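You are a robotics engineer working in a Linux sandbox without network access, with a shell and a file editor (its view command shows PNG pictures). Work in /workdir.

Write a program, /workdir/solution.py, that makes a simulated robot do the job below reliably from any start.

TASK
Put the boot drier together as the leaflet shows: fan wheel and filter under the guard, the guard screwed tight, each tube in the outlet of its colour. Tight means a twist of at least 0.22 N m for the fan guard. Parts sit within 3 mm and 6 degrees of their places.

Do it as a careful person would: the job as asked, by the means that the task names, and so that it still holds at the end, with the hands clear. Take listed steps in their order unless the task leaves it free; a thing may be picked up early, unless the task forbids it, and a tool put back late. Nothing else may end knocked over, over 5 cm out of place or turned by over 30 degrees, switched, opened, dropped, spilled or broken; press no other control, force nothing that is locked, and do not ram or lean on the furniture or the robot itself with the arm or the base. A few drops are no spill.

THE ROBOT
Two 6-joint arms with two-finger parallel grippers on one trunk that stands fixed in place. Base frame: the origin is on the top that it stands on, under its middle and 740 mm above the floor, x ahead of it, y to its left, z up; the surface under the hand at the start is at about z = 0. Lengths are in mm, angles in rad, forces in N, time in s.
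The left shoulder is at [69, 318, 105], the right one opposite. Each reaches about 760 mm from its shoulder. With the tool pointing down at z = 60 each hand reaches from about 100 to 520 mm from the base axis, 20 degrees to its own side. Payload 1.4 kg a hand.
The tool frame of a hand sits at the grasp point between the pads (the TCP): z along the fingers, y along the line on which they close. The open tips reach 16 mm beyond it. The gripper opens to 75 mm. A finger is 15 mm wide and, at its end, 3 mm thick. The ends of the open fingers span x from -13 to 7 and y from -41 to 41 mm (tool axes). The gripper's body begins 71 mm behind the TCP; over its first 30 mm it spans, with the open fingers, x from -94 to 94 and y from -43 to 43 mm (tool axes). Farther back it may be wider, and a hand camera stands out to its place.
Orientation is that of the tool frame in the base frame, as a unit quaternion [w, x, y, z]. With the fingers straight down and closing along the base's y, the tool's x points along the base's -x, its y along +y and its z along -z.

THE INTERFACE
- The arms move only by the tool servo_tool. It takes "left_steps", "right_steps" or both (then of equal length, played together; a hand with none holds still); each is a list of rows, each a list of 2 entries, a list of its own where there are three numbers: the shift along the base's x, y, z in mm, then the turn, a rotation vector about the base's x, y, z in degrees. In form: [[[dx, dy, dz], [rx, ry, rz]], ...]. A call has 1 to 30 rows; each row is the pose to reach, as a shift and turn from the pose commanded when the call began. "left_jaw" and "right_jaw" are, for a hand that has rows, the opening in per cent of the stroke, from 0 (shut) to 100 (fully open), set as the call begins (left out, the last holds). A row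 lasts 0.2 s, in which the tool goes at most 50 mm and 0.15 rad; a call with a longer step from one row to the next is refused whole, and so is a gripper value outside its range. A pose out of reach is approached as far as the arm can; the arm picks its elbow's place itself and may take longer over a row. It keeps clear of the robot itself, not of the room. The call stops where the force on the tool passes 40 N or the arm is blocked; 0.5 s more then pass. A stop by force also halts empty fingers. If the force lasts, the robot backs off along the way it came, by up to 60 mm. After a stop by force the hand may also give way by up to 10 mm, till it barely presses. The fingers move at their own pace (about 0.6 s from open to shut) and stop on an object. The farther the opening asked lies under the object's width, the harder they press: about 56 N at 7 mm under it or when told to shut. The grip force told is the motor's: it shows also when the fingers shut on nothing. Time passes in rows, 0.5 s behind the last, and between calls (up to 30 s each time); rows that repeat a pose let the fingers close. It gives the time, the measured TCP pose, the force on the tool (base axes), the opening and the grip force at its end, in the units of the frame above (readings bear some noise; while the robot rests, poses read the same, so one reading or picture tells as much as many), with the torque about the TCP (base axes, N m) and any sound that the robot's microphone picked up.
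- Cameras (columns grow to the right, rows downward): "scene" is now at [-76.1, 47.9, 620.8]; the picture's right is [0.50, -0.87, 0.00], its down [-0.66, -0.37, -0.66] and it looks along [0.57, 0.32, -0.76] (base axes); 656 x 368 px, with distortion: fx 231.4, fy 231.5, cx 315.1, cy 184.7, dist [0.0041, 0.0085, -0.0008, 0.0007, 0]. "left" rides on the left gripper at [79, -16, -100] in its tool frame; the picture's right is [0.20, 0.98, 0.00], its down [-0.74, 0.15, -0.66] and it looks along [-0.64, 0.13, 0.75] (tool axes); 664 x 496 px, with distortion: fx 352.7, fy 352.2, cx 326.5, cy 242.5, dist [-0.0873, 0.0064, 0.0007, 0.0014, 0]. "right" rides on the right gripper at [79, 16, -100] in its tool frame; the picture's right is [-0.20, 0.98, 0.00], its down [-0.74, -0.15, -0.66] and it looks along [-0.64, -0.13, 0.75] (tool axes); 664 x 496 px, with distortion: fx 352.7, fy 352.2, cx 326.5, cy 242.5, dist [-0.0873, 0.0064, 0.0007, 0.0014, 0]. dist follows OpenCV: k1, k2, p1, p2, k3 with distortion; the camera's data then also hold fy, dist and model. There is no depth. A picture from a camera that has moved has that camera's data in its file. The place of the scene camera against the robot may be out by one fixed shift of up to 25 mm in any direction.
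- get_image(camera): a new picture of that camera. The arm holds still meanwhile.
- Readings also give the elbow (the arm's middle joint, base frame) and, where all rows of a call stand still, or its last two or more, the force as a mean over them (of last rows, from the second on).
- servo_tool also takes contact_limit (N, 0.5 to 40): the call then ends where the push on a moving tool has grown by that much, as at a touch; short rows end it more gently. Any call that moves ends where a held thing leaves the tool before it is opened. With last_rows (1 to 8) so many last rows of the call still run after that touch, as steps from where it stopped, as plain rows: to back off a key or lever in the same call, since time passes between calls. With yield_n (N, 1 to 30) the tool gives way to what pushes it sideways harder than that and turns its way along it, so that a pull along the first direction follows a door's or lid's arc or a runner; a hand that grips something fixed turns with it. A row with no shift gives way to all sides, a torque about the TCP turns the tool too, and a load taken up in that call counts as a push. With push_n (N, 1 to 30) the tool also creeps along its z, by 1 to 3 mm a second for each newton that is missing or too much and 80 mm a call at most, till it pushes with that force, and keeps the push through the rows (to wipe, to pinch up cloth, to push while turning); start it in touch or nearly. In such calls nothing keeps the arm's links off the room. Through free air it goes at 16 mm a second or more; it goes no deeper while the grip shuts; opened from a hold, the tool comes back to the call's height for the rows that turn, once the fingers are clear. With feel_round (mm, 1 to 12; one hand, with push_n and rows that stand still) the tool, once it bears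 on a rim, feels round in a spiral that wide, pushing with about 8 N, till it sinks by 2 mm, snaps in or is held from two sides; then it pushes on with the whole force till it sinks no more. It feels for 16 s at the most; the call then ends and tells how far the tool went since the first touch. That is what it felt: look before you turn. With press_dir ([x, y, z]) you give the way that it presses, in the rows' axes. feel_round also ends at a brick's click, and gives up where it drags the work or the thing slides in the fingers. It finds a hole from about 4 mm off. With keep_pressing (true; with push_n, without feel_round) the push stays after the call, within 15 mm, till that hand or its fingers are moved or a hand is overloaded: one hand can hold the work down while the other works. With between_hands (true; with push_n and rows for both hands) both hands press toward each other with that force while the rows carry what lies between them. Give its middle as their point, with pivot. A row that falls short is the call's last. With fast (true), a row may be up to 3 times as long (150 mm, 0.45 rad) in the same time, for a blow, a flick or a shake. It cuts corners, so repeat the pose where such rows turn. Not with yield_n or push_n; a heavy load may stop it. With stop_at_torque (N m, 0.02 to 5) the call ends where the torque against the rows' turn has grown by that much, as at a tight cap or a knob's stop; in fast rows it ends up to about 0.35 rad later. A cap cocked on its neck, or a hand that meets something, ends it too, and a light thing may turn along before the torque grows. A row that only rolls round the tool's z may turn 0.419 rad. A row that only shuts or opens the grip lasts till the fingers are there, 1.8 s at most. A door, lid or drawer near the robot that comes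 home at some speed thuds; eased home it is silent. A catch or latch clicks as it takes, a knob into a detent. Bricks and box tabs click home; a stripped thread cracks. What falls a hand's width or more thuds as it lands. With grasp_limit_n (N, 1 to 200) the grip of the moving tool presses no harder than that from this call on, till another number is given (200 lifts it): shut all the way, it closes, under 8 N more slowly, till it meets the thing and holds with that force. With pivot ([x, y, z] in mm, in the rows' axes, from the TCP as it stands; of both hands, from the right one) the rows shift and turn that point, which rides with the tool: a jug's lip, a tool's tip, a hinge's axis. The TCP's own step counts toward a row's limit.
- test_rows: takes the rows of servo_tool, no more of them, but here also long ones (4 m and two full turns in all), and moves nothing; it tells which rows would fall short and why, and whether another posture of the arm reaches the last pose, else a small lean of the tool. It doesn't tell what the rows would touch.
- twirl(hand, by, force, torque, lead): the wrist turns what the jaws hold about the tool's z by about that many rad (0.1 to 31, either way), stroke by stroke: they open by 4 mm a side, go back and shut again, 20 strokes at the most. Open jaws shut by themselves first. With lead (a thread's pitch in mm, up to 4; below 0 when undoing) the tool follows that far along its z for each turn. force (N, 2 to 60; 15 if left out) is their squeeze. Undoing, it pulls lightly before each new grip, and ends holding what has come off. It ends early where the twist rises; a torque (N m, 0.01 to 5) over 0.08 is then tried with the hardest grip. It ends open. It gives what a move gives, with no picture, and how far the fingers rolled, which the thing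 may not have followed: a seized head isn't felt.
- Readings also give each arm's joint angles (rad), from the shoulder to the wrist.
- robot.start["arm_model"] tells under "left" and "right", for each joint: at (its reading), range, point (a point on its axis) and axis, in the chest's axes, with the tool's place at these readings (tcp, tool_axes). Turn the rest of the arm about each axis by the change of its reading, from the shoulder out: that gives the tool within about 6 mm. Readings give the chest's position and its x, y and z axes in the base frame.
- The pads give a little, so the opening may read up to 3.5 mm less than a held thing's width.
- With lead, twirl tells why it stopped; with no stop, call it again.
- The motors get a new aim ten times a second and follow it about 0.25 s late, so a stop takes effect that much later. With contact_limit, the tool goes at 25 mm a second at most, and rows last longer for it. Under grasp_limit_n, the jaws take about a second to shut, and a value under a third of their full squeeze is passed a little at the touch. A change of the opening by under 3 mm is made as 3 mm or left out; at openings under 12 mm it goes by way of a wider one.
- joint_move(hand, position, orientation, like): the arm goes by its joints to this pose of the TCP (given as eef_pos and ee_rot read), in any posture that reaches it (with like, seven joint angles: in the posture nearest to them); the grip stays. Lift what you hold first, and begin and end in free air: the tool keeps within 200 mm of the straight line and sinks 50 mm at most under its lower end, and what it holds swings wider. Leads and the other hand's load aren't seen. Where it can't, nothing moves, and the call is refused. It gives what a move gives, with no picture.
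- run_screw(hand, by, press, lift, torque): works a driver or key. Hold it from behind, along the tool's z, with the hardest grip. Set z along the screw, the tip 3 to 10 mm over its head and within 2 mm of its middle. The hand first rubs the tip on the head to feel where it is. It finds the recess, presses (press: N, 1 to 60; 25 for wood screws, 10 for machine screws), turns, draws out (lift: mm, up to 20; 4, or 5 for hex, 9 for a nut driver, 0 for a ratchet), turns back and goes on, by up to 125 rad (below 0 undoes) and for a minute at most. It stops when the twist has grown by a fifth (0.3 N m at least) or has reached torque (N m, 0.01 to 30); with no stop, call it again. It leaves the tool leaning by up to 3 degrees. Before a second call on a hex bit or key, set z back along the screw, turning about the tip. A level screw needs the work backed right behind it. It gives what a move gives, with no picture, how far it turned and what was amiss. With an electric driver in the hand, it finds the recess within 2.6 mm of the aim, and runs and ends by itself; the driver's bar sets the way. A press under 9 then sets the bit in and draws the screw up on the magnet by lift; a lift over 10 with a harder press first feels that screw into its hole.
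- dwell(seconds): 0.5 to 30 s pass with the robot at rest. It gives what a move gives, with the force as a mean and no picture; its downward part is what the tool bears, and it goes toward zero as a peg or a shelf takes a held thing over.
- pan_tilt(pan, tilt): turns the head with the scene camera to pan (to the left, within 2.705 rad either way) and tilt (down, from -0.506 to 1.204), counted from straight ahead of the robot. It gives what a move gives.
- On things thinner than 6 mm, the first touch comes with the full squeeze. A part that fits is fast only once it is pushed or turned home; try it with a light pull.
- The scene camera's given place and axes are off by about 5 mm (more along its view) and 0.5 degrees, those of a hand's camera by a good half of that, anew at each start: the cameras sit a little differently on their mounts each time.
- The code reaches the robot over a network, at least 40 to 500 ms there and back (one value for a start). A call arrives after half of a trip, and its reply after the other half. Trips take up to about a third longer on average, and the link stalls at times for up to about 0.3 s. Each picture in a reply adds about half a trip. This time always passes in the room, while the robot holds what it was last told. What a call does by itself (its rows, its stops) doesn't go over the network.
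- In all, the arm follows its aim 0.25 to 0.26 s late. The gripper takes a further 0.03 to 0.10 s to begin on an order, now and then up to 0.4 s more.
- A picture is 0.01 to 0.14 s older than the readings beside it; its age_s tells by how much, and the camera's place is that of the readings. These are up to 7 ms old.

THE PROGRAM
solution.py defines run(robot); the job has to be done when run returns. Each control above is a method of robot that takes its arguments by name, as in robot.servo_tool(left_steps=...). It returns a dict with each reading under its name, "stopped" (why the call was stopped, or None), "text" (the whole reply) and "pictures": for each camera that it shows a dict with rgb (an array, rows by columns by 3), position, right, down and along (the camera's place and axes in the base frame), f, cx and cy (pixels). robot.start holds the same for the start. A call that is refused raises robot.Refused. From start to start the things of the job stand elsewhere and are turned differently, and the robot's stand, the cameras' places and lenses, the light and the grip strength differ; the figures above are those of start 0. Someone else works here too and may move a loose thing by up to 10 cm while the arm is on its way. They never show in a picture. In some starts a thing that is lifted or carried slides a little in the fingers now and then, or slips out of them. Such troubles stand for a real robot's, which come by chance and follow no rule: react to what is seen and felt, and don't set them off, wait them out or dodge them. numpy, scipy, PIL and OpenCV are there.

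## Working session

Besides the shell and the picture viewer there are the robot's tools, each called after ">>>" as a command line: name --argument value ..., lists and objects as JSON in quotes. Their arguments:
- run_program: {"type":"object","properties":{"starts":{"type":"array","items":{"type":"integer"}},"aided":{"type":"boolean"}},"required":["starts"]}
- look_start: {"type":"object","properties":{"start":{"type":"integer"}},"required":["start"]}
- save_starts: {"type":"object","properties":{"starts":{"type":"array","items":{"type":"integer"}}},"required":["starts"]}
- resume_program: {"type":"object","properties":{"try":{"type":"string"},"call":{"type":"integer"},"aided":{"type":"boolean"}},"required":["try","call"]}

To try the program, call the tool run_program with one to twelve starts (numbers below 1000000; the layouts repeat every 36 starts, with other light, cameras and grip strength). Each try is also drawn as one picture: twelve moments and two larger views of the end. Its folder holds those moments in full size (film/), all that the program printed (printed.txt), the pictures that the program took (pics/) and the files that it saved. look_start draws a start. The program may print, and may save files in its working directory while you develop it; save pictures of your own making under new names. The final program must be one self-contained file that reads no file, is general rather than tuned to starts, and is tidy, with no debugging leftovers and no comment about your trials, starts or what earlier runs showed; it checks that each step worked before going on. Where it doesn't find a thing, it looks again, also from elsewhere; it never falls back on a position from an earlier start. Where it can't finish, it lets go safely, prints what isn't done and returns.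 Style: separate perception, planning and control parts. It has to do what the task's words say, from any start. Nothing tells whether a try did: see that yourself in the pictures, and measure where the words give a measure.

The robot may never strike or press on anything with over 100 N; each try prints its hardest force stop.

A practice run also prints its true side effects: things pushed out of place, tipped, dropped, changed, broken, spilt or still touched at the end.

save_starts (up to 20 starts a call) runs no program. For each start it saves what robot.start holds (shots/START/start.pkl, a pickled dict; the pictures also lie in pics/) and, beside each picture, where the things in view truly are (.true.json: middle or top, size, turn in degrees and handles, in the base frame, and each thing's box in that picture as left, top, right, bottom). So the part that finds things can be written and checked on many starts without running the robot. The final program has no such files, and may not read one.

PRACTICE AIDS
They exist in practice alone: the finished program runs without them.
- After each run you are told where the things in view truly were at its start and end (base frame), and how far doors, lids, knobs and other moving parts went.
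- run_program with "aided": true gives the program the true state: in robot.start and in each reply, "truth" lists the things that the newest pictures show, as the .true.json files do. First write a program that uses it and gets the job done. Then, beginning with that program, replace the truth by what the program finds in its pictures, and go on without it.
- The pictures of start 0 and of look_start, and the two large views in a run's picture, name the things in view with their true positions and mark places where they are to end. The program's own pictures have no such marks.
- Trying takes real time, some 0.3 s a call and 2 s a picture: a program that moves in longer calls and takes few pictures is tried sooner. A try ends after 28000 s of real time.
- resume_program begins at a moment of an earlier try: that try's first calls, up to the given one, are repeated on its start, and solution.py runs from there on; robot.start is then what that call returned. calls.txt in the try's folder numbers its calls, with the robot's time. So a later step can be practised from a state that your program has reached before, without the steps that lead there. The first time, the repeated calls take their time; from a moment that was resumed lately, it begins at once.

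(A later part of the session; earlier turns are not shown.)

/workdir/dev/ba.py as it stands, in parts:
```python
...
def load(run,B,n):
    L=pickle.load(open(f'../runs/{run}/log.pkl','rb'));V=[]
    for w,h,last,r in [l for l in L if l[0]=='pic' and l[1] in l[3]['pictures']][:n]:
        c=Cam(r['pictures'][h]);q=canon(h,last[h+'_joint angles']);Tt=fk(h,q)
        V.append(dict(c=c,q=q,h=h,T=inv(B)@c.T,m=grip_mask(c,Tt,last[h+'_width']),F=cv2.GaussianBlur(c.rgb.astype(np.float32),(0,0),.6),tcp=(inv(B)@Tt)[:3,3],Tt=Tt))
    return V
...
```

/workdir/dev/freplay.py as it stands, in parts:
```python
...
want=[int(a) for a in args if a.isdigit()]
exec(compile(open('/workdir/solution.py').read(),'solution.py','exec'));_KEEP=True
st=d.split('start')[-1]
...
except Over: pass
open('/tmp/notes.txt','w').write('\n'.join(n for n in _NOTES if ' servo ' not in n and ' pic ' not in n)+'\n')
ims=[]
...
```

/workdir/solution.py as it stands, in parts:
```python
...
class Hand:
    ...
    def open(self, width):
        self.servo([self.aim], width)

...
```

```bash
cd /workdir && python - <<'E'
import json,glob
for f in glob.glob('/workdir/shots/*/pics/*scene.true.json')[:12]:
    for t in json.load(open(f))['things']:
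        if t['name']=='blower base': print(t)
E
sed -i "s#^exec(compile(open('/workdir/solution.py').read(),#import os\nSRC=open('/workdir/solution.py').read()\nfor a in args:\n    if '=>' in a: x,y=a.split('=>');assert x in SRC,x;SRC=SRC.replace(x,y)\nexec(compile(SRC,#; s#open('/tmp/notes.txt','w')#open(os.environ.get('N','/tmp/notes.txt'),'w')#" dev/freplay.py
cat > dev/var.sh <<'E'
#!/bin/bash
# var.sh RUN 'a=>b'... : placed heights with changed constants
export N=/tmp/n$$.txt OMP_NUM_THREADS=1 OPENBLAS_NUM_THREADS=1
python /workdir/dev/freplay.py "$@" >/dev/null
python - "$@" <<'P'
import re,os,sys,numpy as np
t=open(os.environ['N']).read()
q=lambda k:np.mean([float(x) for x in re.findall(k+r':(\d\.\d)',t)])
print(*sys.argv[1:],'z',*[m.split()[2] for m in re.findall(r'  placed \[(.*?)\]',t)],'| q',*[f'{k}{q(k):.3f}' for k in('blba','gltu','botu','chpo')],'freer',t.count('freer'),'mis',t.count('MISH'))
P
E
chmod +x dev/var.sh
for v in 65.5 66.3 67.0 67.7; do for r in 029_start1009 029_start1012; do dev/var.sh $r "27.0)), 65.5=>27.0)), $v" & done; wait; done
```

```text
{'name': 'blower base', 'centre': [467.0, 198.0, 35.0], 'size': [340.0, 120.0, 70.0], 'yaw': -135.0, 'tilt': 0, 'foot_top_z': [0.0, 70.0], 'box': [330, 87, 411, 189]}
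{'name': 'blower base', 'centre': [431.0, 233.0, 35.0], 'size': [340.0, 120.0, 70.0], 'yaw': -135.0, 'tilt': 0, 'foot_top_z': [0.0, 70.0], 'box': [265, 111, 353, 218]}
{'name': 'blower base', 'centre': [375.0, -290.0, 35.0], 'size': [340.0, 120.0, 70.0], 'yaw': 135.0, 'tilt': 0, 'foot_top_z': [0.0, 70.0], 'box': [287, 140, 364, 239]}
029_start1009 27.0)), 65.5=>27.0)), 65.5 z -0.4 0.9 1.4 1.5 1.4 1.9 2.5 2. 2.7 0. 0.9 0.1 -0.7 | q blba1.878 gltu1.676 botu1.690 chpo1.749 freer 1 mis 0
029_start1012 27.0)), 65.5=>27.0)), 65.5 z -0.4 0.8 1.4 0.8 1.7 1.5 2. 1.8 1.5 1.1 -0.3 0.7 0.4 | q blba1.873 gltu1.665 botu1.693 chpo1.674 freer 0 mis 0
029_start1009 27.0)), 65.5=>27.0)), 66.3 z 0. 1.2 1.8 1.8 2.9 2.7 2.9 2.6 | q blba1.654 gltu1.563 botu1.427 chpo1.748 freer 7 mis 3
029_start1012 27.0)), 65.5=>27.0)), 66.3 z 0. 1.3 1.9 1.5 2.3 1.8 2.6 2.2 2.4 0.8 -0.4 0.7 0.4 | q blba1.715 gltu1.665 botu1.696 chpo1.666 freer 0 mis 0
029_start1012 27.0)), 65.5=>27.0)), 67.0 z 0.4 1.9 2.3 1.6 2.5 2.1 3. 2.7 1. | q blba1.547 gltu1.513 botu1.358 chpo1.668 freer 2 mis 4
029_start1009 27.0)), 65.5=>27.0)), 67.0 z 1. 2. 2.5 2.2 2.8 2.3 | q blba1.522 gltu0.926 botu1.347 chpo1.758 freer 5 mis 5
029_start1009 27.0)), 65.5=>27.0)), 67.7 z 1.6 2.1 4. | q blba1.582 gltu1.143 botu1.541 chpo1.492 freer 0 mis 1
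029_start1012 27.0)), 65.5=>27.0)), 67.7 z 0.9 2.7 2.9 1. 3. 1.9 | q blba1.513 gltu1.567 botu1.297 chpo1.678 freer 1 mis 4
```

```bash
cd /workdir; ls; ls dev; cat dev/var.sh; wc -l src/*; cat build.py
```

```text
__pycache__
build.py
dev
lst.py
mont.py
pics
runs
shots
solution.py
src
src_012
src_020
src_023
src_025
src_030
start0
b0.py
ba.py
cal.py
cal2.py
cal3.py
cal_019_start0.pkl
cal_019_start27.pkl
cal_020_start13.pkl
cal_020_start21.pkl
cal_020_start25.pkl
cal_020_start4.pkl
cal_020_start8.pkl
cam.py
col.py
col2.py
cov.py
crop.py
dbg.py
drop.py
e.py
e2.py
e3.py
e4.py
e5.py
ed.py
elb.py
em.py
far.py
fing.py
freplay.py
fshow.py
g.py
gam.py
hook.py
jq.py
kfit.py
kin.py
lib.py
loc4.pkl
mot.py
moved.py
mv.py
n.sh
obs.pkl
ov.py
own.py
pic.py
plan_t.py
prof.py
reach.py
replay.py
self.py
shift.py
short.py
show.py
shp.py
sight.py
slip.py
still.py
still2.py
str.py
sum.sh
sv.py
t.py
tw.py
var.sh
x1.py
x1a.py
x2.py
y34.py
#!/bin/bash
# var.sh RUN 'a=>b'... : placed heights with changed constants
export N=/tmp/n$$.txt OMP_NUM_THREADS=1 OPENBLAS_NUM_THREADS=1
python /workdir/dev/freplay.py "$@" >/dev/null
python - "$@" <<'P'
import re,os,sys,numpy as np
t=open(os.environ['N']).read()
q=lambda k:np.mean([float(x) for x in re.findall(k+r':(\d\.\d)',t)])
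print(*sys.argv[1:],'z',*[m.split()[2] for m in re.findall(r'  placed \[(.*?)\]',t)],'| q',*[f'{k}{q(k):.3f}' for k in('blba','gltu','botu','chpo')],'freer',t.count('freer'),'mis',t.count('MISH'))
P
   162 src/10_geometry.py
   181 src/20_solids.py
   139 src/25_things.py
   109 src/27_body.py
   194 src/30_view.py
   116 src/33_search.py
   276 src/35_track.py
   303 src/40_world.py
   369 src/50_plan.py
   133 src/60_control.py
   511 src/70_job.py
  2493 total
import glob,sys
src=''.join(open(f).read() for f in sorted(glob.glob('/workdir/src/[1-8]*.py')))
if 'final' in sys.argv: src=''.join(l for l in src.splitlines(True) if '# DEV' not in l)
else:
    for f in sys.argv[1:]: src+='\n'+open(f).read()
    src+=open('/workdir/dev/hook.py').read()
import re;src=re.sub(r'\n{4,}','\n\n\n',src)
compile(src,'solution.py','exec');open('/workdir/solution.py','w').write(src);print(len(src.splitlines()),'lines')
```

```bash
cd /workdir; cat src/20_solids.py src/25_things.py
```

```text
# ======================================================================================
# Models: solids, the things of the job, and the robot's own body
# ======================================================================================


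class Round:
    """A solid of revolution about z, given by its counter-clockwise section in (r, z).

    marks are circles (r, z) at which the colour changes; plain lists the faces of the
    section that do not have the solid's colour.
    """

    CELL = 0.25

    def __init__(self, section, colour=None, marks=(), plain=()):
        self.section = np.array(section, float)
        self.colour, self.marks = colour, marks
        self.sides = np.roll(self.section, -1, 0) - self.section
        self.normals = unit(self.sides[:, ::-1] * [1, -1])
        self.radius, self.high = self.section.max(0)
        self.low = self.section[:, 1].min()
        self.middle = UP * (self.low + self.high) / 2
        self.extent = np.hypot(self.radius, (self.high - self.low) / 2)
        self.corners = np.vstack([compass(np.arange(10) * np.pi / 5) * r + UP * z
                                  for r, z in self.section if r > 0])
        self._table = self._distance_table()
        self.skin, self.skin_normals, faces = self._skin()
        self.painted = ~np.isin(faces, plain)

    def _distance_table(self):
        grid = np.stack(np.meshgrid(np.arange(0, self.radius + 1, self.CELL),
                                    np.arange(self.low - 1, self.high + 1, self.CELL),
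                                    indexing="ij"), -1)
        nearest = np.full(grid.shape[:2], np.inf)
        inside = np.zeros(grid.shape[:2], bool)
        for start, side in zip(self.section, self.sides):
            if start[0] == 0 and side[0] == 0:
                continue
            away = grid - start
            along = np.clip(away @ side / (side @ side), 0, 1)
            nearest = np.minimum(nearest, np.linalg.norm(away - along[..., None] * side, axis=-1))
            if side[1]:
                share = (away[..., 1] + 1e-4) / side[1]
                inside ^= (share >= 0) & (share < 1) & (away[..., 0] < share * side[0])
        return np.where(inside, -nearest, nearest)

    def _skin(self, spacing=4.5):
        points, normals, faces = [], [], []
        for face, (start, side, normal) in enumerate(zip(self.section, self.sides, self.normals)):
            for r, z in start + spread(length(side), spacing)[:, None] * side:
                if r > 0:
                    out = compass(2 * np.pi * spread(2 * np.pi * r, spacing))
                    points.append(out * r + UP * z)
                    normals.append(out * normal[0] + UP * normal[1])
                    faces += [face] * len(out)
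        return np.vstack(points), np.vstack(normals), faces

    def distance(self, points):
        """The signed distance of points from the surface."""
        r, z = np.hypot(points[..., 0], points[..., 1]), points[..., 2]
        near_r, near_z = np.minimum(r, self.radius), np.clip(z, self.low, self.high)
        inner = self._table[np.rint(near_r / self.CELL).astype(int),
                            np.rint((near_z - self.low + 1) / self.CELL).astype(int)]
        outer = np.hypot(r - near_r, z - near_z)
        return np.where(outer > 0, np.hypot(outer, np.maximum(inner, 0)), inner)

    def hides(self, points, eye):
        """Which points the solid hides from the eye."""
        way = unit(eye - points)
        along = ((self.middle - points) * way).sum(1)
        half = np.sqrt(np.maximum(self.extent ** 2 + along ** 2
                                  - ((self.middle - points) ** 2).sum(1), 0))
        start, end = np.maximum(along - half, 0), along + half
        hidden = end > start
        steps = np.linspace(start[hidden], end[hidden], int(self.extent * 1.5), axis=1)
        on_ray = points[hidden, None] + way[hidden, None] * steps[..., None]
        hidden[hidden] = (self.distance(on_ray) < -0.3).any(1)
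        return hidden

    def outline(self, eye, spacing):
        """Points and tangents of the contours and colour marks as seen from the eye."""
        points, tangents = [np.empty((0, 3))], [np.empty((0, 3))]
        before = np.roll(self.normals, 1, 0)
        circles = [(corner, (a, b)) for corner, a, b in zip(self.section, before, self.normals)
                   if corner[0] > 0 and a[0] * b[1] > a[1] * b[0]]
        for (r, z), faces in circles + [(mark, None) for mark in self.marks]:
            out = compass(2 * np.pi * spread(2 * np.pi * r, min(spacing, r / 2)))
            ring = out * r + UP * z
            keep = slice(None)
            if faces:
                a, b = (((out * n[0] + UP * n[1]) * (eye - ring)).sum(1) for n in faces)
                keep = a * b < 0
            points.append(ring[keep])
            tangents.append(out[keep][:, [1, 0, 2]] * [-1, 1, 0])
        eye_r, eye_angle = max(np.hypot(eye[0], eye[1]), 1e-6), np.arctan2(eye[1], eye[0])
        for start, side, normal in zip(self.section, self.sides, self.normals):
            if normal[0] > 0.05 and length(side) > spacing / 2:
                r, z = (start + spread(length(side), spacing)[:, None] * side).T
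                cosine = (r - normal[1] * (eye[2] - z) / normal[0]) / eye_r
                keep = abs(cosine) < 1
                for sign in (-1, 1):
                    out = compass(eye_angle + sign * np.arccos(cosine[keep]))
                    points.append(out * r[keep, None] + UP * z[keep, None])
                    tangents.append(unit(out * side[0] + UP * side[1]))
        return np.vstack(points), np.vstack(tangents)


class Convex:
    """The convex hull of some corners; with front, only the face toward it has the colour."""

    def __init__(self, corners, colour=None, spacing=12.0, front=None):
        self.corners, self.colour = np.array(corners, float), colour
        hull = ConvexHull(self.corners)
        self.planes = np.unique(hull.equations.round(5), axis=0)
        self.middle = (self.corners.min(0) + self.corners.max(0)) / 2
        self.extent = np.linalg.norm(self.corners - self.middle, axis=1).max()
        self.edges = []
        for face, neighbours in enumerate(hull.neighbors):
            for corner, other in enumerate(neighbours):
                a, b = hull.equations[[face, other], :3]
                if other > face and a @ b < 0.9999:
                    ends = self.corners[np.delete(hull.simplices[face], corner)]
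                    self.edges.append((*ends, a, b))
        self.skin, self.skin_normals = self._skin(hull, spacing)
        self.painted = self.skin_normals @ front > 0.7 if front else np.ones(len(self.skin), bool)
        rims = [a + spread(length(b - a), spacing)[:, None] * (b - a) for a, b, _, _ in self.edges]
        self.cloud = np.vstack([self.skin, self.corners, *rims])

    def _skin(self, hull, spacing):
        points, normals = [], []
        for (a, b, c), plane in zip(self.corners[hull.simplices], hull.equations):
            u, v = np.meshgrid(spread(length(b - a), spacing), spread(length(c - a), spacing))
            keep = u + v <= 1
            points.append(a + u[keep, None] * (b - a) + v[keep, None] * (c - a))
            normals.append(np.tile(plane[:3], (keep.sum(), 1)))
        return np.vstack(points), np.vstack(normals)

    def distance(self, points):
        """The signed distance of points from the surface; too small near edges."""
        return (points @ self.planes[:, :3].T + self.planes[:, 3]).max(-1)

    def hides(self, points, eye):
        """Which points the solid hides from the eye."""
        height = points @ self.planes[:, :3].T + self.planes[:, 3] + 0.3
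        rate = (eye - points) @ self.planes[:, :3].T + 1e-9
        crossing = -height / rate
        return (np.where(rate < 0, crossing, 0).max(1).clip(0)
                < np.where(rate > 0, crossing, 1).min(1).clip(max=1))

    def outline(self, eye, spacing):
        """Points and tangents of the contour as seen from the eye."""
        points, tangents = [np.empty((0, 3))], [np.empty((0, 3))]
        for a, b, one, other in self.edges:
            if (one @ (eye - a)) * (other @ (eye - a)) < 0:
                shares = spread(length(b - a), spacing)
                points.append(a + shares[:, None] * (b - a))
                tangents.append(np.tile(unit(b - a), (len(shares), 1)))
        return np.vstack(points), np.vstack(tangents)


def spread(total, spacing):
    """Even shares between 0 and 1 that lie about spacing apart on a stretch of total."""
    count = max(1, int(round(total / spacing)))
    return (np.arange(count) + 0.5) / count


def compass(angles):
    return np.stack([np.cos(angles), np.sin(angles), np.zeros_like(angles)], -1)


def box_corners(xs, ys, zs, bevel=0.0):
    corners = np.array(list(itertools.product(xs, ys, zs)), float)
    inward = np.sign(corners.mean(0) - corners) * bevel
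    return np.vstack([corners + inward * (1 - axis) for axis in np.eye(3)]) if bevel else corners


def sleeve(inner, outer, low, high, colour=None):
    return Round([(inner, low), (outer, low), (outer, high), (inner, high)], colour,
                 [(inner, high)] if colour else ())


class Kind:
    """A kind of thing: its solids, each with its offset, and how it can be held.

    grips lists, the best first: the height of the grip on the axis, the width there, and how
    far beyond the TCP the pads take it. tilts is the range of the fingers' angle to the axis.
    A tracked kind is fitted to the hand camera's pictures; an upright one is only sought so.
    """

    def __init__(self, name, solids, grips=(), tilts=(-20, 90), tracked=True, upright=False):
        self.name, self.grips, self.tilts = name, grips, tilts
        self.tracked, self.upright = tracked, upright
        pairs = [solid if isinstance(solid, tuple) else (solid, (0, 0)) for solid in solids]
        self.pieces = [(solid, np.array([*at, 0.0])) for solid, at in pairs]
        self.colour = self.pieces[0][0].colour
        self.skin = np.vstack([solid.skin + at for solid, at in self.pieces])
        self.height = self.skin[:, 2].max()
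        radii = np.hypot(self.skin[:, 0], self.skin[:, 1])
        self.radius, self.waist = radii.max(), self.skin[radii > radii.max() - 1, 2].mean()
        self.extent = np.hypot(self.radius, self.height / 2)

    def rests(self):
        """The poses in which a round part can lie still on a level surface."""
        corners = np.vstack([solid.corners for solid, _ in self.pieces])
        half = np.c_[np.hypot(corners[:, 0], corners[:, 1]), corners[:, 2]]
        hull = ConvexHull(np.vstack([half, half * [-1, 1]]).round(2))
        rests = []
        for (a, b), (r, z, offset) in zip(hull.points[hull.simplices], hull.equations):
            share = ([0, self.height / 2] - a) @ (b - a) / length(b - a) ** 2
            if r > -1e-6 and 0 < share < 1 and length(b - a) > 6:
                rests.append(pose(rot_y(np.pi - np.arctan2(r, z)), -offset * UP))
        return [pose()] if self.upright else rests

    @property
    def props(self):
        """The poses in which it can lean against something."""
        slant = 42 * DEG
        return [] if self.upright else [pose(rot_y(slant), UP * self.radius * np.sin(slant))]


class Thing:
    """A thing in the room with its estimated pose; the origin is the middle of its foot."""

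    def __init__(self, kind, frame, carrier=None):
        self.kind, self.frame, self.carrier = kind, frame, carrier

    @property
    def foot(self):
        return self.frame[:3, 3]

    @property
    def axis(self):
        return self.frame[:3, 2]

    @property
    def middle(self):
        return self.foot + self.axis * self.kind.height / 2

    @property
    def root(self):
        """What stands on the table and carries this thing, or the thing itself."""
        return self.carrier.root if self.carrier else self

    def nudge(self, step):
        self.frame = nudged(self.frame, step)

    def pieces(self, frame=None):
        frame = self.frame if frame is None else frame
        return [(solid, frame @ pose(at=at)) for solid, at in self.kind.pieces]


def fan_blades():
    blade = box_corners((6, 21.5), (-5.1, 5.1), (-0.7, 0.7)) @ rot_x(42 * DEG).T + UP * 5.3
    return [Convex(blade @ rot_z(k * np.pi / 3).T, "orange", 4.0) for k in range(6)]


DECK = 45.0
THREAD_LEAD, GUARD_LOOSE, GUARD_TIGHT = 2.0 / (2 * np.pi), 67.3, 61.5
WELL_AT, WELL_TOP, SHAFT_TOP = (0.0, 0.9), 70.0, 62.0
SOCKETS_AT, SOCKET_TOP = ((-108.2, -32.6), (108.2, -32.6)), 56.6
BOOT_OUTLETS_AT = ((-77.5, 27.0), (77.5, 27.0))
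GLOVE_OUTLETS_AT, OUTLET_TOP = ((-140.8, 27.0), (140.8, 27.0)), 65.5

BASE = Kind("blower base", [
    Convex(box_corners((-169.6, 169.6), (-59.5, 59.5), (0, DECK), 2.3), "dark"),
    (sleeve(24.0, 26.4, DECK, WELL_TOP), WELL_AT),
    (Round([(0, DECK), (2.2, DECK), (2.2, SHAFT_TOP), (0, SHAFT_TOP)]), WELL_AT),
    *[(sleeve(12.4, 15.4, DECK, SOCKET_TOP), at) for at in SOCKETS_AT],
    *[(sleeve(15.6, 19.05, DECK, OUTLET_TOP, "blue"), at) for at in BOOT_OUTLETS_AT],
    *[(sleeve(15.6, 19.05, DECK, OUTLET_TOP, "yellow"), at) for at in GLOVE_OUTLETS_AT]])
WHEEL = Kind("fan wheel", [
    Round([(3.2, 0), (7, 0), (7, 20), (3.2, 20)], "orange", [(3.2, 20)], [3]), *fan_blades()],
    [(16.5, 14, 11)], (10, 30))
FILTER = Kind("air filter", [
    Round([(0, 0), (22.6, 0), (22.6, 4), (26, 4), (26, 11.4), (25.4, 12), (19, 12), (0, 12)],
          "green", [(19.05, 12.2)], [0, 6])],
    [(9.5, 52, 11.5)], (-10, 20))
GUARD = Kind("fan guard", [
    Round([(26.8, 0), (29.9, 0), (29.9, 15.5), (29.1, 18.5), (0, 18.5), (0, 16), (26.8, 16)],
          "dark", [(26.8, 18.6)])],
    [(11.5, 60, 7)], (0, 10), upright=True)
POT = Kind("charcoal pot", [
    Round([(0, 0), (11, 0), (12, 1), (12, 29), (11, 30), (9, 30), (0, 30)], "red", [(9, 30)], [5])],
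    [(24, 24, 7)], (-20, 60))
BOOT_TUBE = Kind("boot tube", [sleeve(12.1, 14.9, 0, 100, "blue")],
                 [(65, 29.8, 4), (78, 29.8, 5), (90, 29.8, 8), (85, 29.8, 11)])
GLOVE_TUBE = Kind("glove tube", [sleeve(12.1, 14.9, 0, 70, "yellow")],
                  [(50, 29.8, 4), (62, 29.8, 8), (63, 29.8, 11)])
BOOT_NOZZLE = Kind("boot nozzle", [
    Round([(0, 0), (11.6, 0), (11.6, 16), (16.1, 16), (16.1, 28), (24, 36.2), (24, 50),
           (17.2, 58.9), (7.6, 61.8), (0, 61.8)],
          "white", [(24.2, z) for z in (40, 42, 45, 47)], [0, 2, 3, 4, 5])],
    [(44, 48, 6), (46, 48, 10.5)])
GLOVE_NOZZLE = Kind("glove nozzle", [
    Round([(0, 0), (11.6, 0), (11.6, 16), (16.1, 16), (15.8, 31), (7, 67.8), (3.9, 71), (0, 71)],
          "grey", [(16.2, z) for z in (20, 22, 25, 27)], [0, 2, 3])],
    [(27, 32, 8), (36, 32, 7), (46, 28, 7)])
TUBE_BOARD = Kind("tube board", [
    Convex(box_corners((-65, 65), (-70, 70), (0, 10)), "wood"),
    *[(Round([(0, 10), (11, 10), (11, 21), (0, 21)]), at)
      for at in itertools.product((-35, 35), (-40, 40))]], tracked=False)
NOZZLE_HOLDER = Kind("nozzle holder", [Convex(box_corners((-65, 65), (-70, 70), (0, 22)), "wood")],
                     tracked=False)
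LEAFLET = Kind("leaflet", [
    Convex([(x, y, z) for x in (-210, 210) for y, z in ((-96, 0), (-92, 0), (44, 265), (48, 265))],
           "print", 30.0, front=(0, -1, 0)),
    Convex([(x, y, z) for x in (-150, 150) for y, z in ((-92, 0), (96, 0), (20, 210))],
           spacing=60.0)],
    tracked=False)


def rack_places(glove_kind, boot_kind, height):
    return [(kind, np.array([x, y, height]))
            for kind, y in ((glove_kind, -40), (boot_kind, 40)) for x in (-35, 35)]


RACKED = {TUBE_BOARD: rack_places(GLOVE_TUBE, BOOT_TUBE, 10.0),
          NOZZLE_HOLDER: rack_places(GLOVE_NOZZLE, BOOT_NOZZLE, 6.0)}
```

```bash
cd /workdir; cat src/70_job.py
```

```text
# ======================================================================================
# Skills: moving about, looking for things and handling them
# ======================================================================================


class Scout:
    """Moves the working arm through free air and looks for things."""

    DRAWN_IN, LEANING_OUT = (-0.25, 1.3, 1.3, 0, 0), (0.25, 0.7, 1.4, 0, 0)
    BASE_VIEWS = ((0, 290, 0, 15), (-60, 260, 35, 15), (60, 260, -35, 15),
                  (0, 230, 0, 35), (90, 190, 25, 5), (-90, 190, -25, 5))

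    def __init__(self, robot):
        self.robot, start = robot, robot.start
        arms = {}
        for name in HANDS:
            tool = pose(np.array(start["arm_model"][name]["tool_axes"]).T, start[name + "_eef_pos"])
            arms[name] = ArmModel(name, inverse(tool) @ View(start["pictures"][name]).told)
        hands = {name: Hand(robot, arms[name]) for name in HANDS}
        self.world = World(arms, {name: hands[name].q for name in HANDS})
        self.first_view = view = self.world.scene_view(start["pictures"]["scene"])
        finds = Pattern(BASE).search(view, turned(pose()), np.zeros(2), 900)
        self.middle = finds[0][1][:3, 3] if finds else view.on_level(view.centre, 0)[0]
        name = min(HANDS, key=lambda name: length(self.middle - arm_foot(name)))
        self.hand, self.planner = hands[name], Planner(self.world, name)

    def picture(self, camera):
        self.hand.come_to_rest()
        return self.robot.get_image(camera=camera)["pictures"][camera]

    def view(self):
        return self.world.hand_view(self.picture(self.hand.name), self.hand.name, self.hand.width)

    def look(self):
        """Takes a picture with the hand camera; returns the things that show where they should."""
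        world, load = self.world, self.world.load
        for wary in (True, False):
            view = self.view()
            if load:
                if self.hand.empty:
                    raise Mishap(f"the {load.thing.kind.name} has slipped out")
                load.measured = world.measure_load(view, self.hand.name)
            seen = world.observe(view, self.hand.name, wary)
            if seen is not None:
                return seen

    def reach(self, q, width=None):
        """Goes to a posture, if there is one and a free way to it."""
        hand = self.hand
        route = None if q is None else self.planner.route(hand.q, q, max(width or 0, hand.width))
        if route:
            hand.follow(route, None if self.world.load else width)
        return bool(route)

    def go(self, tool, width=None):
        if not self.reach(self.planner.posture_near(tool), width):
            raise Mishap("the arm finds no free way")

    def glide(self, *tools, pace=15.0):
        """Goes straight through free air to the first of some tool poses that the arm gets near."""
        for tool in tools:
            q = self.planner.posture_near(tool)
            if q is not None:
                return self.hand.steer(forward(self.hand.name, q), pace)

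    def face(self, point, distance, swing=0, tilt=5, clearance=20.0):
        """Turns the hand camera on a point if it can; swing and tilt are wishes in degrees."""
        q = self.planner.viewpoint(point, distance, swing * DEG, tilt * DEG, clearance)
        return self.reach(q, 75.0)

    def withdraw(self):
        self.reach(np.r_[bearing(self.hand.name, self.middle), self.DRAWN_IN], 75.0)

    def overview(self, earlier=()):
        """A scene view without the arm, from pictures with it swung high to either side."""
        hand, views, inward = self.hand, list(earlier), MIRROR[self.hand.name]
        postures = (np.r_[bearing(hand.name, self.middle) - inward * 0.8, self.DRAWN_IN],
                    np.r_[inward * 1.1, self.LEANING_OUT])
        for q in sorted(postures, key=lambda q: abs(q[0] - hand.q[0])):
            if self.planner.clearance(q, 75.0, self.world.load) > 20:
                self.reach(q, 75.0)
            self.world.postures[hand.name] = hand.q
            views.insert(0, self.world.scene_view(self.picture("scene")))
        return merged(views)

    def get_bearings(self):
        """Finds the things, and the errors of the arm and its camera."""
        world, hand, views = self.world, self.hand, []
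        self.glide(shifted(hand.tool, (340 - hand.tool[2, 3]) * UP), pace=25)
        world.survey(self.overview([self.first_view]))
        if world.unfound():
            world.survey(self.overview())
        if not world.things:
            raise Mishap("the blower base is nowhere to be seen")
        for along, distance, swing, tilt in self.BASE_VIEWS:
            if self.face(apply(world.base.frame, (along, -20, DECK)), distance, swing, tilt):
                picture = self.picture(hand.name)
                views.append(View(picture))
                if len(views) in (1, 3):
                    hand.arm.mount = find_camera_mount(views, hand.arm.told_mount, hand.width)
                world.observe(world.hand_view(picture, hand.name, hand.width), hand.name)
                if world.unfound():
                    world.survey(world.scene_view(self.picture("scene")))
        note("  bearings", _errors(self))  # DEV
        if world.base not in world.seen_closely:
            self.relocate(world.base)
            raise Mishap("the hand camera does not find the blower base")

    def inspect(self, part, right=lambda part: True):
        """Looks at a part from one side after another; False if no look at it shows it right."""
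        seen = missed = False
        for swing in (0, 45, -45):
            if self.face(part.middle, 185, swing, clearance=12):
                if part in self.look():
                    if right(part):
                        return True
                    seen = True
                missed |= part in self.world.missed
        if missed and not seen:
            self.world.seen_closely.discard(part)
        if not (seen or missed): note("  UNCHECKED")  # DEV
        return not (seen or missed)

    def relocate(self, carrier):
        """Looks whether the base or a rack has been moved."""
        self.world.resurvey(self.overview(), carrier)
        for distance in (290, 230):
            if self.face(carrier.middle, distance, tilt=15):
                self.look()

    def find(self, part):
        """Looks for a part: where it should be, then where its carrier is, then all round."""
        world = self.world
        if part in world.things and self.face(part.middle, 220, tilt=15) and part in self.look():
            return
        if part.carrier:
            world.jolt(part, 6.0)
            if self.inspect(part):
                return
            self.relocate(part.root)
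            if self.inspect(part):
                return
        world.forget(part)
        for spot in self._likely_spots(part):
            if self.face(spot, 190) and world.seek(self.view(), part, spot):
                if self.inspect(part):
                    note("  found", part.foot, part.axis)  # DEV
                    return
                world.forget(part)
        raise Mishap(f"the {part.kind.name} is nowhere to be seen")

    def _likely_spots(self, part):
        """Where wider and wider looks may show a forgotten part, and where it was."""
        last = part.middle
        yield from self._glimpses(part.kind, last)
        yield last
        for guess in self.world.sightings(self.overview(), part.kind, last, 650)[:3]:
            yield from self._glimpses(part.kind, guess.middle)
        for swing, radius in itertools.product((0, 40, -40, 80, -80), (250, 500)):
            way = compass(bearing(self.hand.name, last) + swing * DEG)
            yield from self._glimpses(part.kind, level(arm_foot(self.hand.name)) + radius * way)

    def _glimpses(self, kind, spot):
        if not self.face(spot, 270):
            return []
        return [guess.middle for guess in self.world.sightings(self.view(), kind, spot, 300)[:1]]


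class Fitter(Scout):
    """Takes parts up, puts them into their seats and turns them."""

    TIGHT = 0.55  # N m, with room for the friction in the reading

    def fetch(self, parts, seat):
        """Takes up the one of some parts that is easiest to bring to the seat."""
        world, planner = self.world, self.planner
        for _ in range(4):
            for part in parts:
                if part not in world.things or part not in world.seen_closely:
                    self.find(part)
            grasps = [grasp for grasp in (planner.grasp(part, seat) for part in parts) if grasp]
            if grasps:
                return self.pick(min(grasps, key=lambda grasp: grasp.cost))
            grasp, frame = planner.regrasp(parts[0], seat)
            if grasp is None:
                break
            note("  regrasp to", frame[:3, 3], frame[:3, 2])  # DEV
            self.pick(grasp)
            self.put_down([frame])
        world.seen_closely.difference_update(parts)
        raise Mishap(f"the hand cannot get at the {seat.kind.name}")

    def grip(self, grasp):
        """Shuts the fingers on a part; returns how they hold it."""
        part, hand, world = grasp.part, self.hand, self.world
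        self.go(backed_off(grasp.tool, 40), opening_for(grasp.width))
        world.jolt(part, 1.5)
        self.look()
        if part in world.missed:
            world.seen_closely.discard(part)
            raise Mishap(f"the {part.kind.name} is not where it was")
        self.glide(backed_off(grasp.tool, 28))
        hand.slide(grasp.tool, contact_limit=20)
        self.look()
        hand.settle(grasp.tool, (1.0, 1.2, 1.3))
        if length(difference(hand.tool, grasp.tool)[:3]) > 8:
            raise Mishap(f"the arm stops short of the {part.kind.name}")
        hand.shut(40)
        if abs(hand.width - grasp.width + 1.5) > 4:
            world.seen_closely.discard(part)
            raise Mishap(f"the fingers missed the {part.kind.name}")
        return Load(part, squared_up(inverse(hand.tool) @ part.frame), grasp.width)

    def pick(self, grasp):
        note("==", grasp.part.kind.name, "cost", grasp.cost, "tilt", 180 - lean(grasp.in_part) / DEG, "h", grasp.in_part[2, 3])  # DEV
        self.world.load, lift = self.grip(grasp), free_lift(grasp.part)
        self.world.take_out(grasp.part)
        self.hand.slide(shifted(self.hand.tool, UP * lift), pace=6)
        self.look()

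    def let_go(self, part):
        """Opens the fingers and draws them back from a part."""
        hand = self.hand
        hand.open(hand.width + (6 if part.kind is WHEEL else 15))
        up = shifted(hand.tool, 20 * UP)
        self.glide(up if part.kind is WHEEL else backed_off(hand.tool, 30), up, pace=8)

    def put_down(self, frames):
        """Sets the load down on the table, at the first of some frames that the arm can."""
        world, part = self.world, self.world.load.thing
        for frame in frames:
            tool = self.planner.set_down(world.load, frame)
            if tool is not None and self.reach(self.planner.posture(shifted(tool, 20 * UP))):
                self.hand.slide(tool, pace=3)
                self.hand.bear([(tool, -force * UP) for force in (1, 2, 2, 1)], world.load.foot)
                world.load, part.frame = None, frame
                world.enter_loose(part)
                world.seen_closely.discard(part)
                self.let_go(part)
                return
        raise Mishap(f"there is no room to put the {part.kind.name} down")

    def let_down(self):
        """Lowers the load till it rests on whatever is under it, and lets go."""
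        hand, load = self.hand, self.world.load
        height = apply(hand.tool @ load.in_tool, load.thing.kind.skin)[:, 2].min()
        with contextlib.suppress(Mishap):
            hand.slide(shifted(hand.tool, -height * UP), pace=5, contact_limit=10)
        self.world.load = None
        self.let_go(load.thing)

    def depth(self, seat):
        """How far the load's foot is above its home."""
        return seat.offset(apply(self.hand.tool, self.world.load.foot))[2]

    def line_up(self, seat):
        """Brings the load over its seat; returns how it is to go in."""
        hand, world, load = self.hand, self.world, self.world.load
        entry = self.planner.entry(seat, load)
        if entry is None:
            load.measured = False
            raise Mishap(f"the hand cannot bring the {seat.kind.name} to its place")
        self.go(entry.above(entry.HOVER))
        drier = set(world.family(world.base))
        for _ in range(3):
            before = entry.above(4)
            if not drier & set(self.look()) and drier & world.missed:
                self.relocate(world.base)
                raise Mishap("the blower base is not where it was")
            hand.settle(entry.above(4), (2, 1, 2) if entry.cant else (0.7, 0.7, 1.5), load.foot)
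            if length(difference(entry.above(4), before)[:3]) < 2.5:
                break
        note("  entry", entry.cant / DEG, entry.way @ hand.tool[:3, :3], self.depth(seat))  # DEV
        return entry

    def insert(self, seat):
        """Puts the load into its seat and presses it home."""
        hand, entered = self.hand, seat.mouth - seat.home - 2.2
        entry = self.line_up(seat)
        foot = self.world.load.foot
        hand.bear(entry.sweep(), foot)
        note("  sw", self.depth(seat))  # DEV
        if self.depth(seat) > entered:
            hand.stir(5)
            note("  STIRRED", self.depth(seat), _true(self, seat))  # DEV
        if self.depth(seat) > max(entered, 5.0):
            seat.misses += 1
            raise Mishap(f"the {seat.kind.name} stays on the rim")
        for force in (7, 12):
            hand.bear(entry.press(seat.home + self.depth(seat), force), foot)
            note("  pr", self.depth(seat), _true(self, seat))  # DEV
            if self.depth(seat) < 2.5:
                return
            hand.stir(3)

    def presume(self, seat):
        """Starts afresh on the pose of a part that has been put into its seat."""
        seat.part.frame, seat.part.carrier = seat.frame(seat.home), seat.host
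        self.world.enter_on(seat.part, [0.8, 0.8, 2.0, 2 * DEG, 2 * DEG, 0])

    def leave(self, seat):
        """Leaves the load in its seat, and checks that it sits there."""
        world, part = self.world, seat.part
        world.load = None
        world.jolt(seat.host, 1.5)
        self.presume(seat)
        self.let_go(part)
        if not self.inspect(part, seat.holds):
            note("  misplaced", seat.offset(part.foot), lean(part.frame) / DEG, _true(self, seat))  # DEV
            seat.misses += 1
            raise Mishap(f"the {seat.kind.name} does not sit in its place")
        note("  placed", seat.offset(part.foot), lean(part.frame) / DEG, _true(self, seat))  # DEV

    def screw(self, seat, most, sense=1):
        """Turns the guard in, or with sense -1 out, by up to most, with new grips between.

        Returns whether it has ended because the twist stayed up.
        """
        hand, guard = self.hand, seat.part
        grasp = self.planner.grasp(guard, seat)
        if grasp is None:
            raise Mishap("the hand cannot get at the fan guard")
        foot = self.grip(grasp).foot
        axis = pose(at=guard.foot)
        hold = pose(turn_between(guard.axis, UP)) @ inverse(axis) @ grasp.tool
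        last, first = self.planner.turning_range(axis, hold)[::sense]
        lowest = seat.frame(GUARD_TIGHT)[2, 3] - axis[2, 3]
        angle, wound, twists = 0.0, 0.0, [0.0, 0.0]

        def rows(angles, force):
            sunk = shifted(axis, UP * max(-sense * wound * THREAD_LEAD, lowest))
            return [(sunk @ pose(rot_z(a)) @ hold, -force * UP) for a in angles]

        note("  range", last, first)  # DEV
        while min(twists[-2:]) < self.TIGHT and wound < most:
            step = 0.025 if twists[-1] > 0.35 else 0.14 if seat.wound > 10 else 0.42
            if sense * (angle - last) < step:
                hand.relax()
                hand.open(75.0)
                hand.bear(rows(np.linspace(angle, first, 30), 0), foot)
                hand.shut(40)
                angle = first
            angles = np.linspace(angle, angle - sense * step, int(step / 0.11) + 2)
            hand.bear(rows(angles[1:], 2.5), foot)
            angle, wound, seat.wound = angles[-1], wound + step, seat.wound + sense * step
            height = np.clip(GUARD_LOOSE - seat.wound * THREAD_LEAD, GUARD_TIGHT, GUARD_LOOSE)
            guard.frame = seat.frame(height)
            twists.append(hand.twist)
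        note("  wound", wound, twists[-4:], max(twists[:-8] or [0]))  # DEV
        hand.relax()
        self.world.jolt(guard, 8.0)
        self.world.enter_on(guard, [0.3, 0.3, 2.5, 2 * DEG, 2 * DEG, 0])
        self.let_go(guard)
        return min(twists[-2:]) >= self.TIGHT

    def recover(self):
        """Gets the hand free after a mishap."""
        hand, world = self.hand, self.world
        self.planner.troubles.append(hand.q)
        world.jolt(world.base, 3.0)
        hand.relax()
        if world.load and hand.empty:
            part, foot, world.load = world.load.thing, apply(hand.tool, world.load.foot), None
            part.frame = pose(at=level(foot))
            world.perch(part, UP)
        if not world.load:
            hand.open(hand.width + 10)
        if self.planner.clearance(hand.q, hand.width, world.load) < 10:
            self.glide(shifted(hand.tool, 25 * UP), pace=6)


# ======================================================================================
# The job
# ======================================================================================


class Assembly:
    """Takes the leaflet's steps in their order, and checks each before the next."""

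    TRIES = 7
    PARTS = (WHEEL, FILTER, GUARD, POT, POT, GLOVE_TUBE, GLOVE_TUBE, BOOT_TUBE, BOOT_TUBE,
             GLOVE_NOZZLE, GLOVE_NOZZLE, BOOT_NOZZLE, BOOT_NOZZLE)

    def __init__(self, robot):
        self.fitter = Fitter(robot)
        self.world = self.fitter.world
        self.parts, self.filled, self.tight = [], [], False

    def persist(self, step, *arguments):
        """Tries a step till it works, freeing the hand after each mishap."""
        for attempt in range(1, self.TRIES + 1):
            try:
                if attempt > 1 and self.world.things:
                    self.fitter.recover()
                return step(*arguments)
            except Mishap:
                if attempt == self.TRIES:
                    raise

    def take_stock(self):
        """Lists the parts, and the spots of table that will come free."""
        world = self.world
        self.parts = [thing for thing in world.things if thing.kind.grips]
        spots = [level(part.foot) for part in self.parts if not part.carrier]
        self.fitter.planner.spots = [(a + b) / 2 for a, b
                                     in itertools.combinations_with_replacement(spots, 2)]
        for kind in set(self.PARTS):
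            missing = self.PARTS.count(kind) - len(world.all_of(kind))
            self.parts += [Thing(kind, world.base.frame) for _ in range(missing)]

    def put_aside(self):
        self.fitter.put_down(self.fitter.planner.resting_places(self.world.load.thing))

    def put_in(self, seat):
        fitter, world = self.fitter, self.world
        if world.load and not world.load.measured:
            self.put_aside()
        if not world.load:
            used = [other.part for other in self.filled]
            spare = [part for part in self.parts if part.kind is seat.kind and part not in used]
            fitter.fetch([seat.part] if seat.part else spare, seat)
        seat.part = world.load.thing
        for under in self.filled:
            if seat.misses and under.part is seat.host:
                fitter.presume(under)
        fitter.insert(seat)
        fitter.leave(seat)

    def tighten(self, seat):
        """Screws the guard tight; if it binds early, undoes it and seats it anew."""
        fitter, guard = self.fitter, seat.part

        def down(_):
            return seat.holds(guard) and (seat.wound > 9 or seat.offset(guard.foot)[2] < -3.5)

        if guard not in self.world.seen_closely and not fitter.inspect(guard):
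            fitter.relocate(self.world.base)
        if not fitter.screw(seat, 25):
            raise Mishap("the fan guard does not get tight")
        self.tight = fitter.inspect(guard, down)
        note("  tightened", self.tight, seat.offset(guard.foot), lean(guard.frame) / DEG, _true(self, seat))  # DEV
        if not self.tight:
            fitter.screw(seat, seat.wound + 1, -1)
            seat.wound = 0.0
            self.persist(self.put_in, seat)
            raise Mishap("the fan guard was askew on its thread")

    def fill(self, seat):
        self.persist(self.put_in, seat)
        self.filled.append(seat)
        return seat

    def check(self):
        """Looks once more at the parts that carry nothing, and puts back any that has come out."""
        for seat in list(self.filled):
            if seat.kind in (POT, GLOVE_NOZZLE, BOOT_NOZZLE):
                if not self.persist(self.fitter.inspect, seat.part, seat.holds):
                    note("  recheck", seat.kind.name, seat.offset(seat.part.foot), _true(self, seat))  # DEV
                    self.filled.remove(seat)
                    self.fill(seat)

    def assemble(self):
        self.persist(self.fitter.get_bearings)
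        self.take_stock()
        base, rim = self.world.base, WELL_TOP
        self.fill(Seat(WHEEL, base, WELL_AT, rim, SHAFT_TOP, DECK, 0))
        self.fill(Seat(FILTER, base, WELL_AT, rim, rim, rim - 4, 3 * DEG))
        thread = self.fill(Seat(GUARD, base, WELL_AT, rim + 8, rim + 8, GUARD_LOOSE, -3 * DEG))
        self.persist(self.tighten, thread)
        for at in SOCKETS_AT:
            self.fill(Seat(POT, base, at, SOCKET_TOP, SOCKET_TOP, DECK, 8 * DEG))
        tubes = [self.fill(Seat(kind, base, at, OUTLET_TOP, OUTLET_TOP, DECK, 8 * DEG)).part
                 for kind, places in ((GLOVE_TUBE, GLOVE_OUTLETS_AT), (BOOT_TUBE, BOOT_OUTLETS_AT))
                 for at in places]
        for tube in tubes:
            kind, top = GLOVE_NOZZLE if tube.kind is GLOVE_TUBE else BOOT_NOZZLE, tube.kind.height
            self.fill(Seat(kind, tube, (0, 0), top, top, top - 16, 8 * DEG, top / 30))
        self.check()

    def clear_hand(self):
        if self.world.load:
            with contextlib.suppress(Mishap):
                self.put_aside()
        if self.world.load:
            self.fitter.let_down()
        self.fitter.withdraw()

    def undone(self):
        left = list(self.PARTS)
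        for seat in self.filled:
            left.remove(seat.kind)
        return [kind.name for kind in left] + ([] if self.tight else ["tightening the guard"])

    def run(self):
        try:
            self.assemble()
        except Mishap as mishap:
            undone = ", ".join(self.undone()) or "the last check"
            print(f"Stopped because {mishap}. Not done: {undone}.")
            if self.world.things:
                with contextlib.suppress(Mishap):
                    self.fitter.recover()
        try:
            self.persist(self.clear_hand)
        except Mishap as mishap:
            print(f"The hand could not be cleared because {mishap}.")


def run(robot):
    Assembly(robot).run()
```

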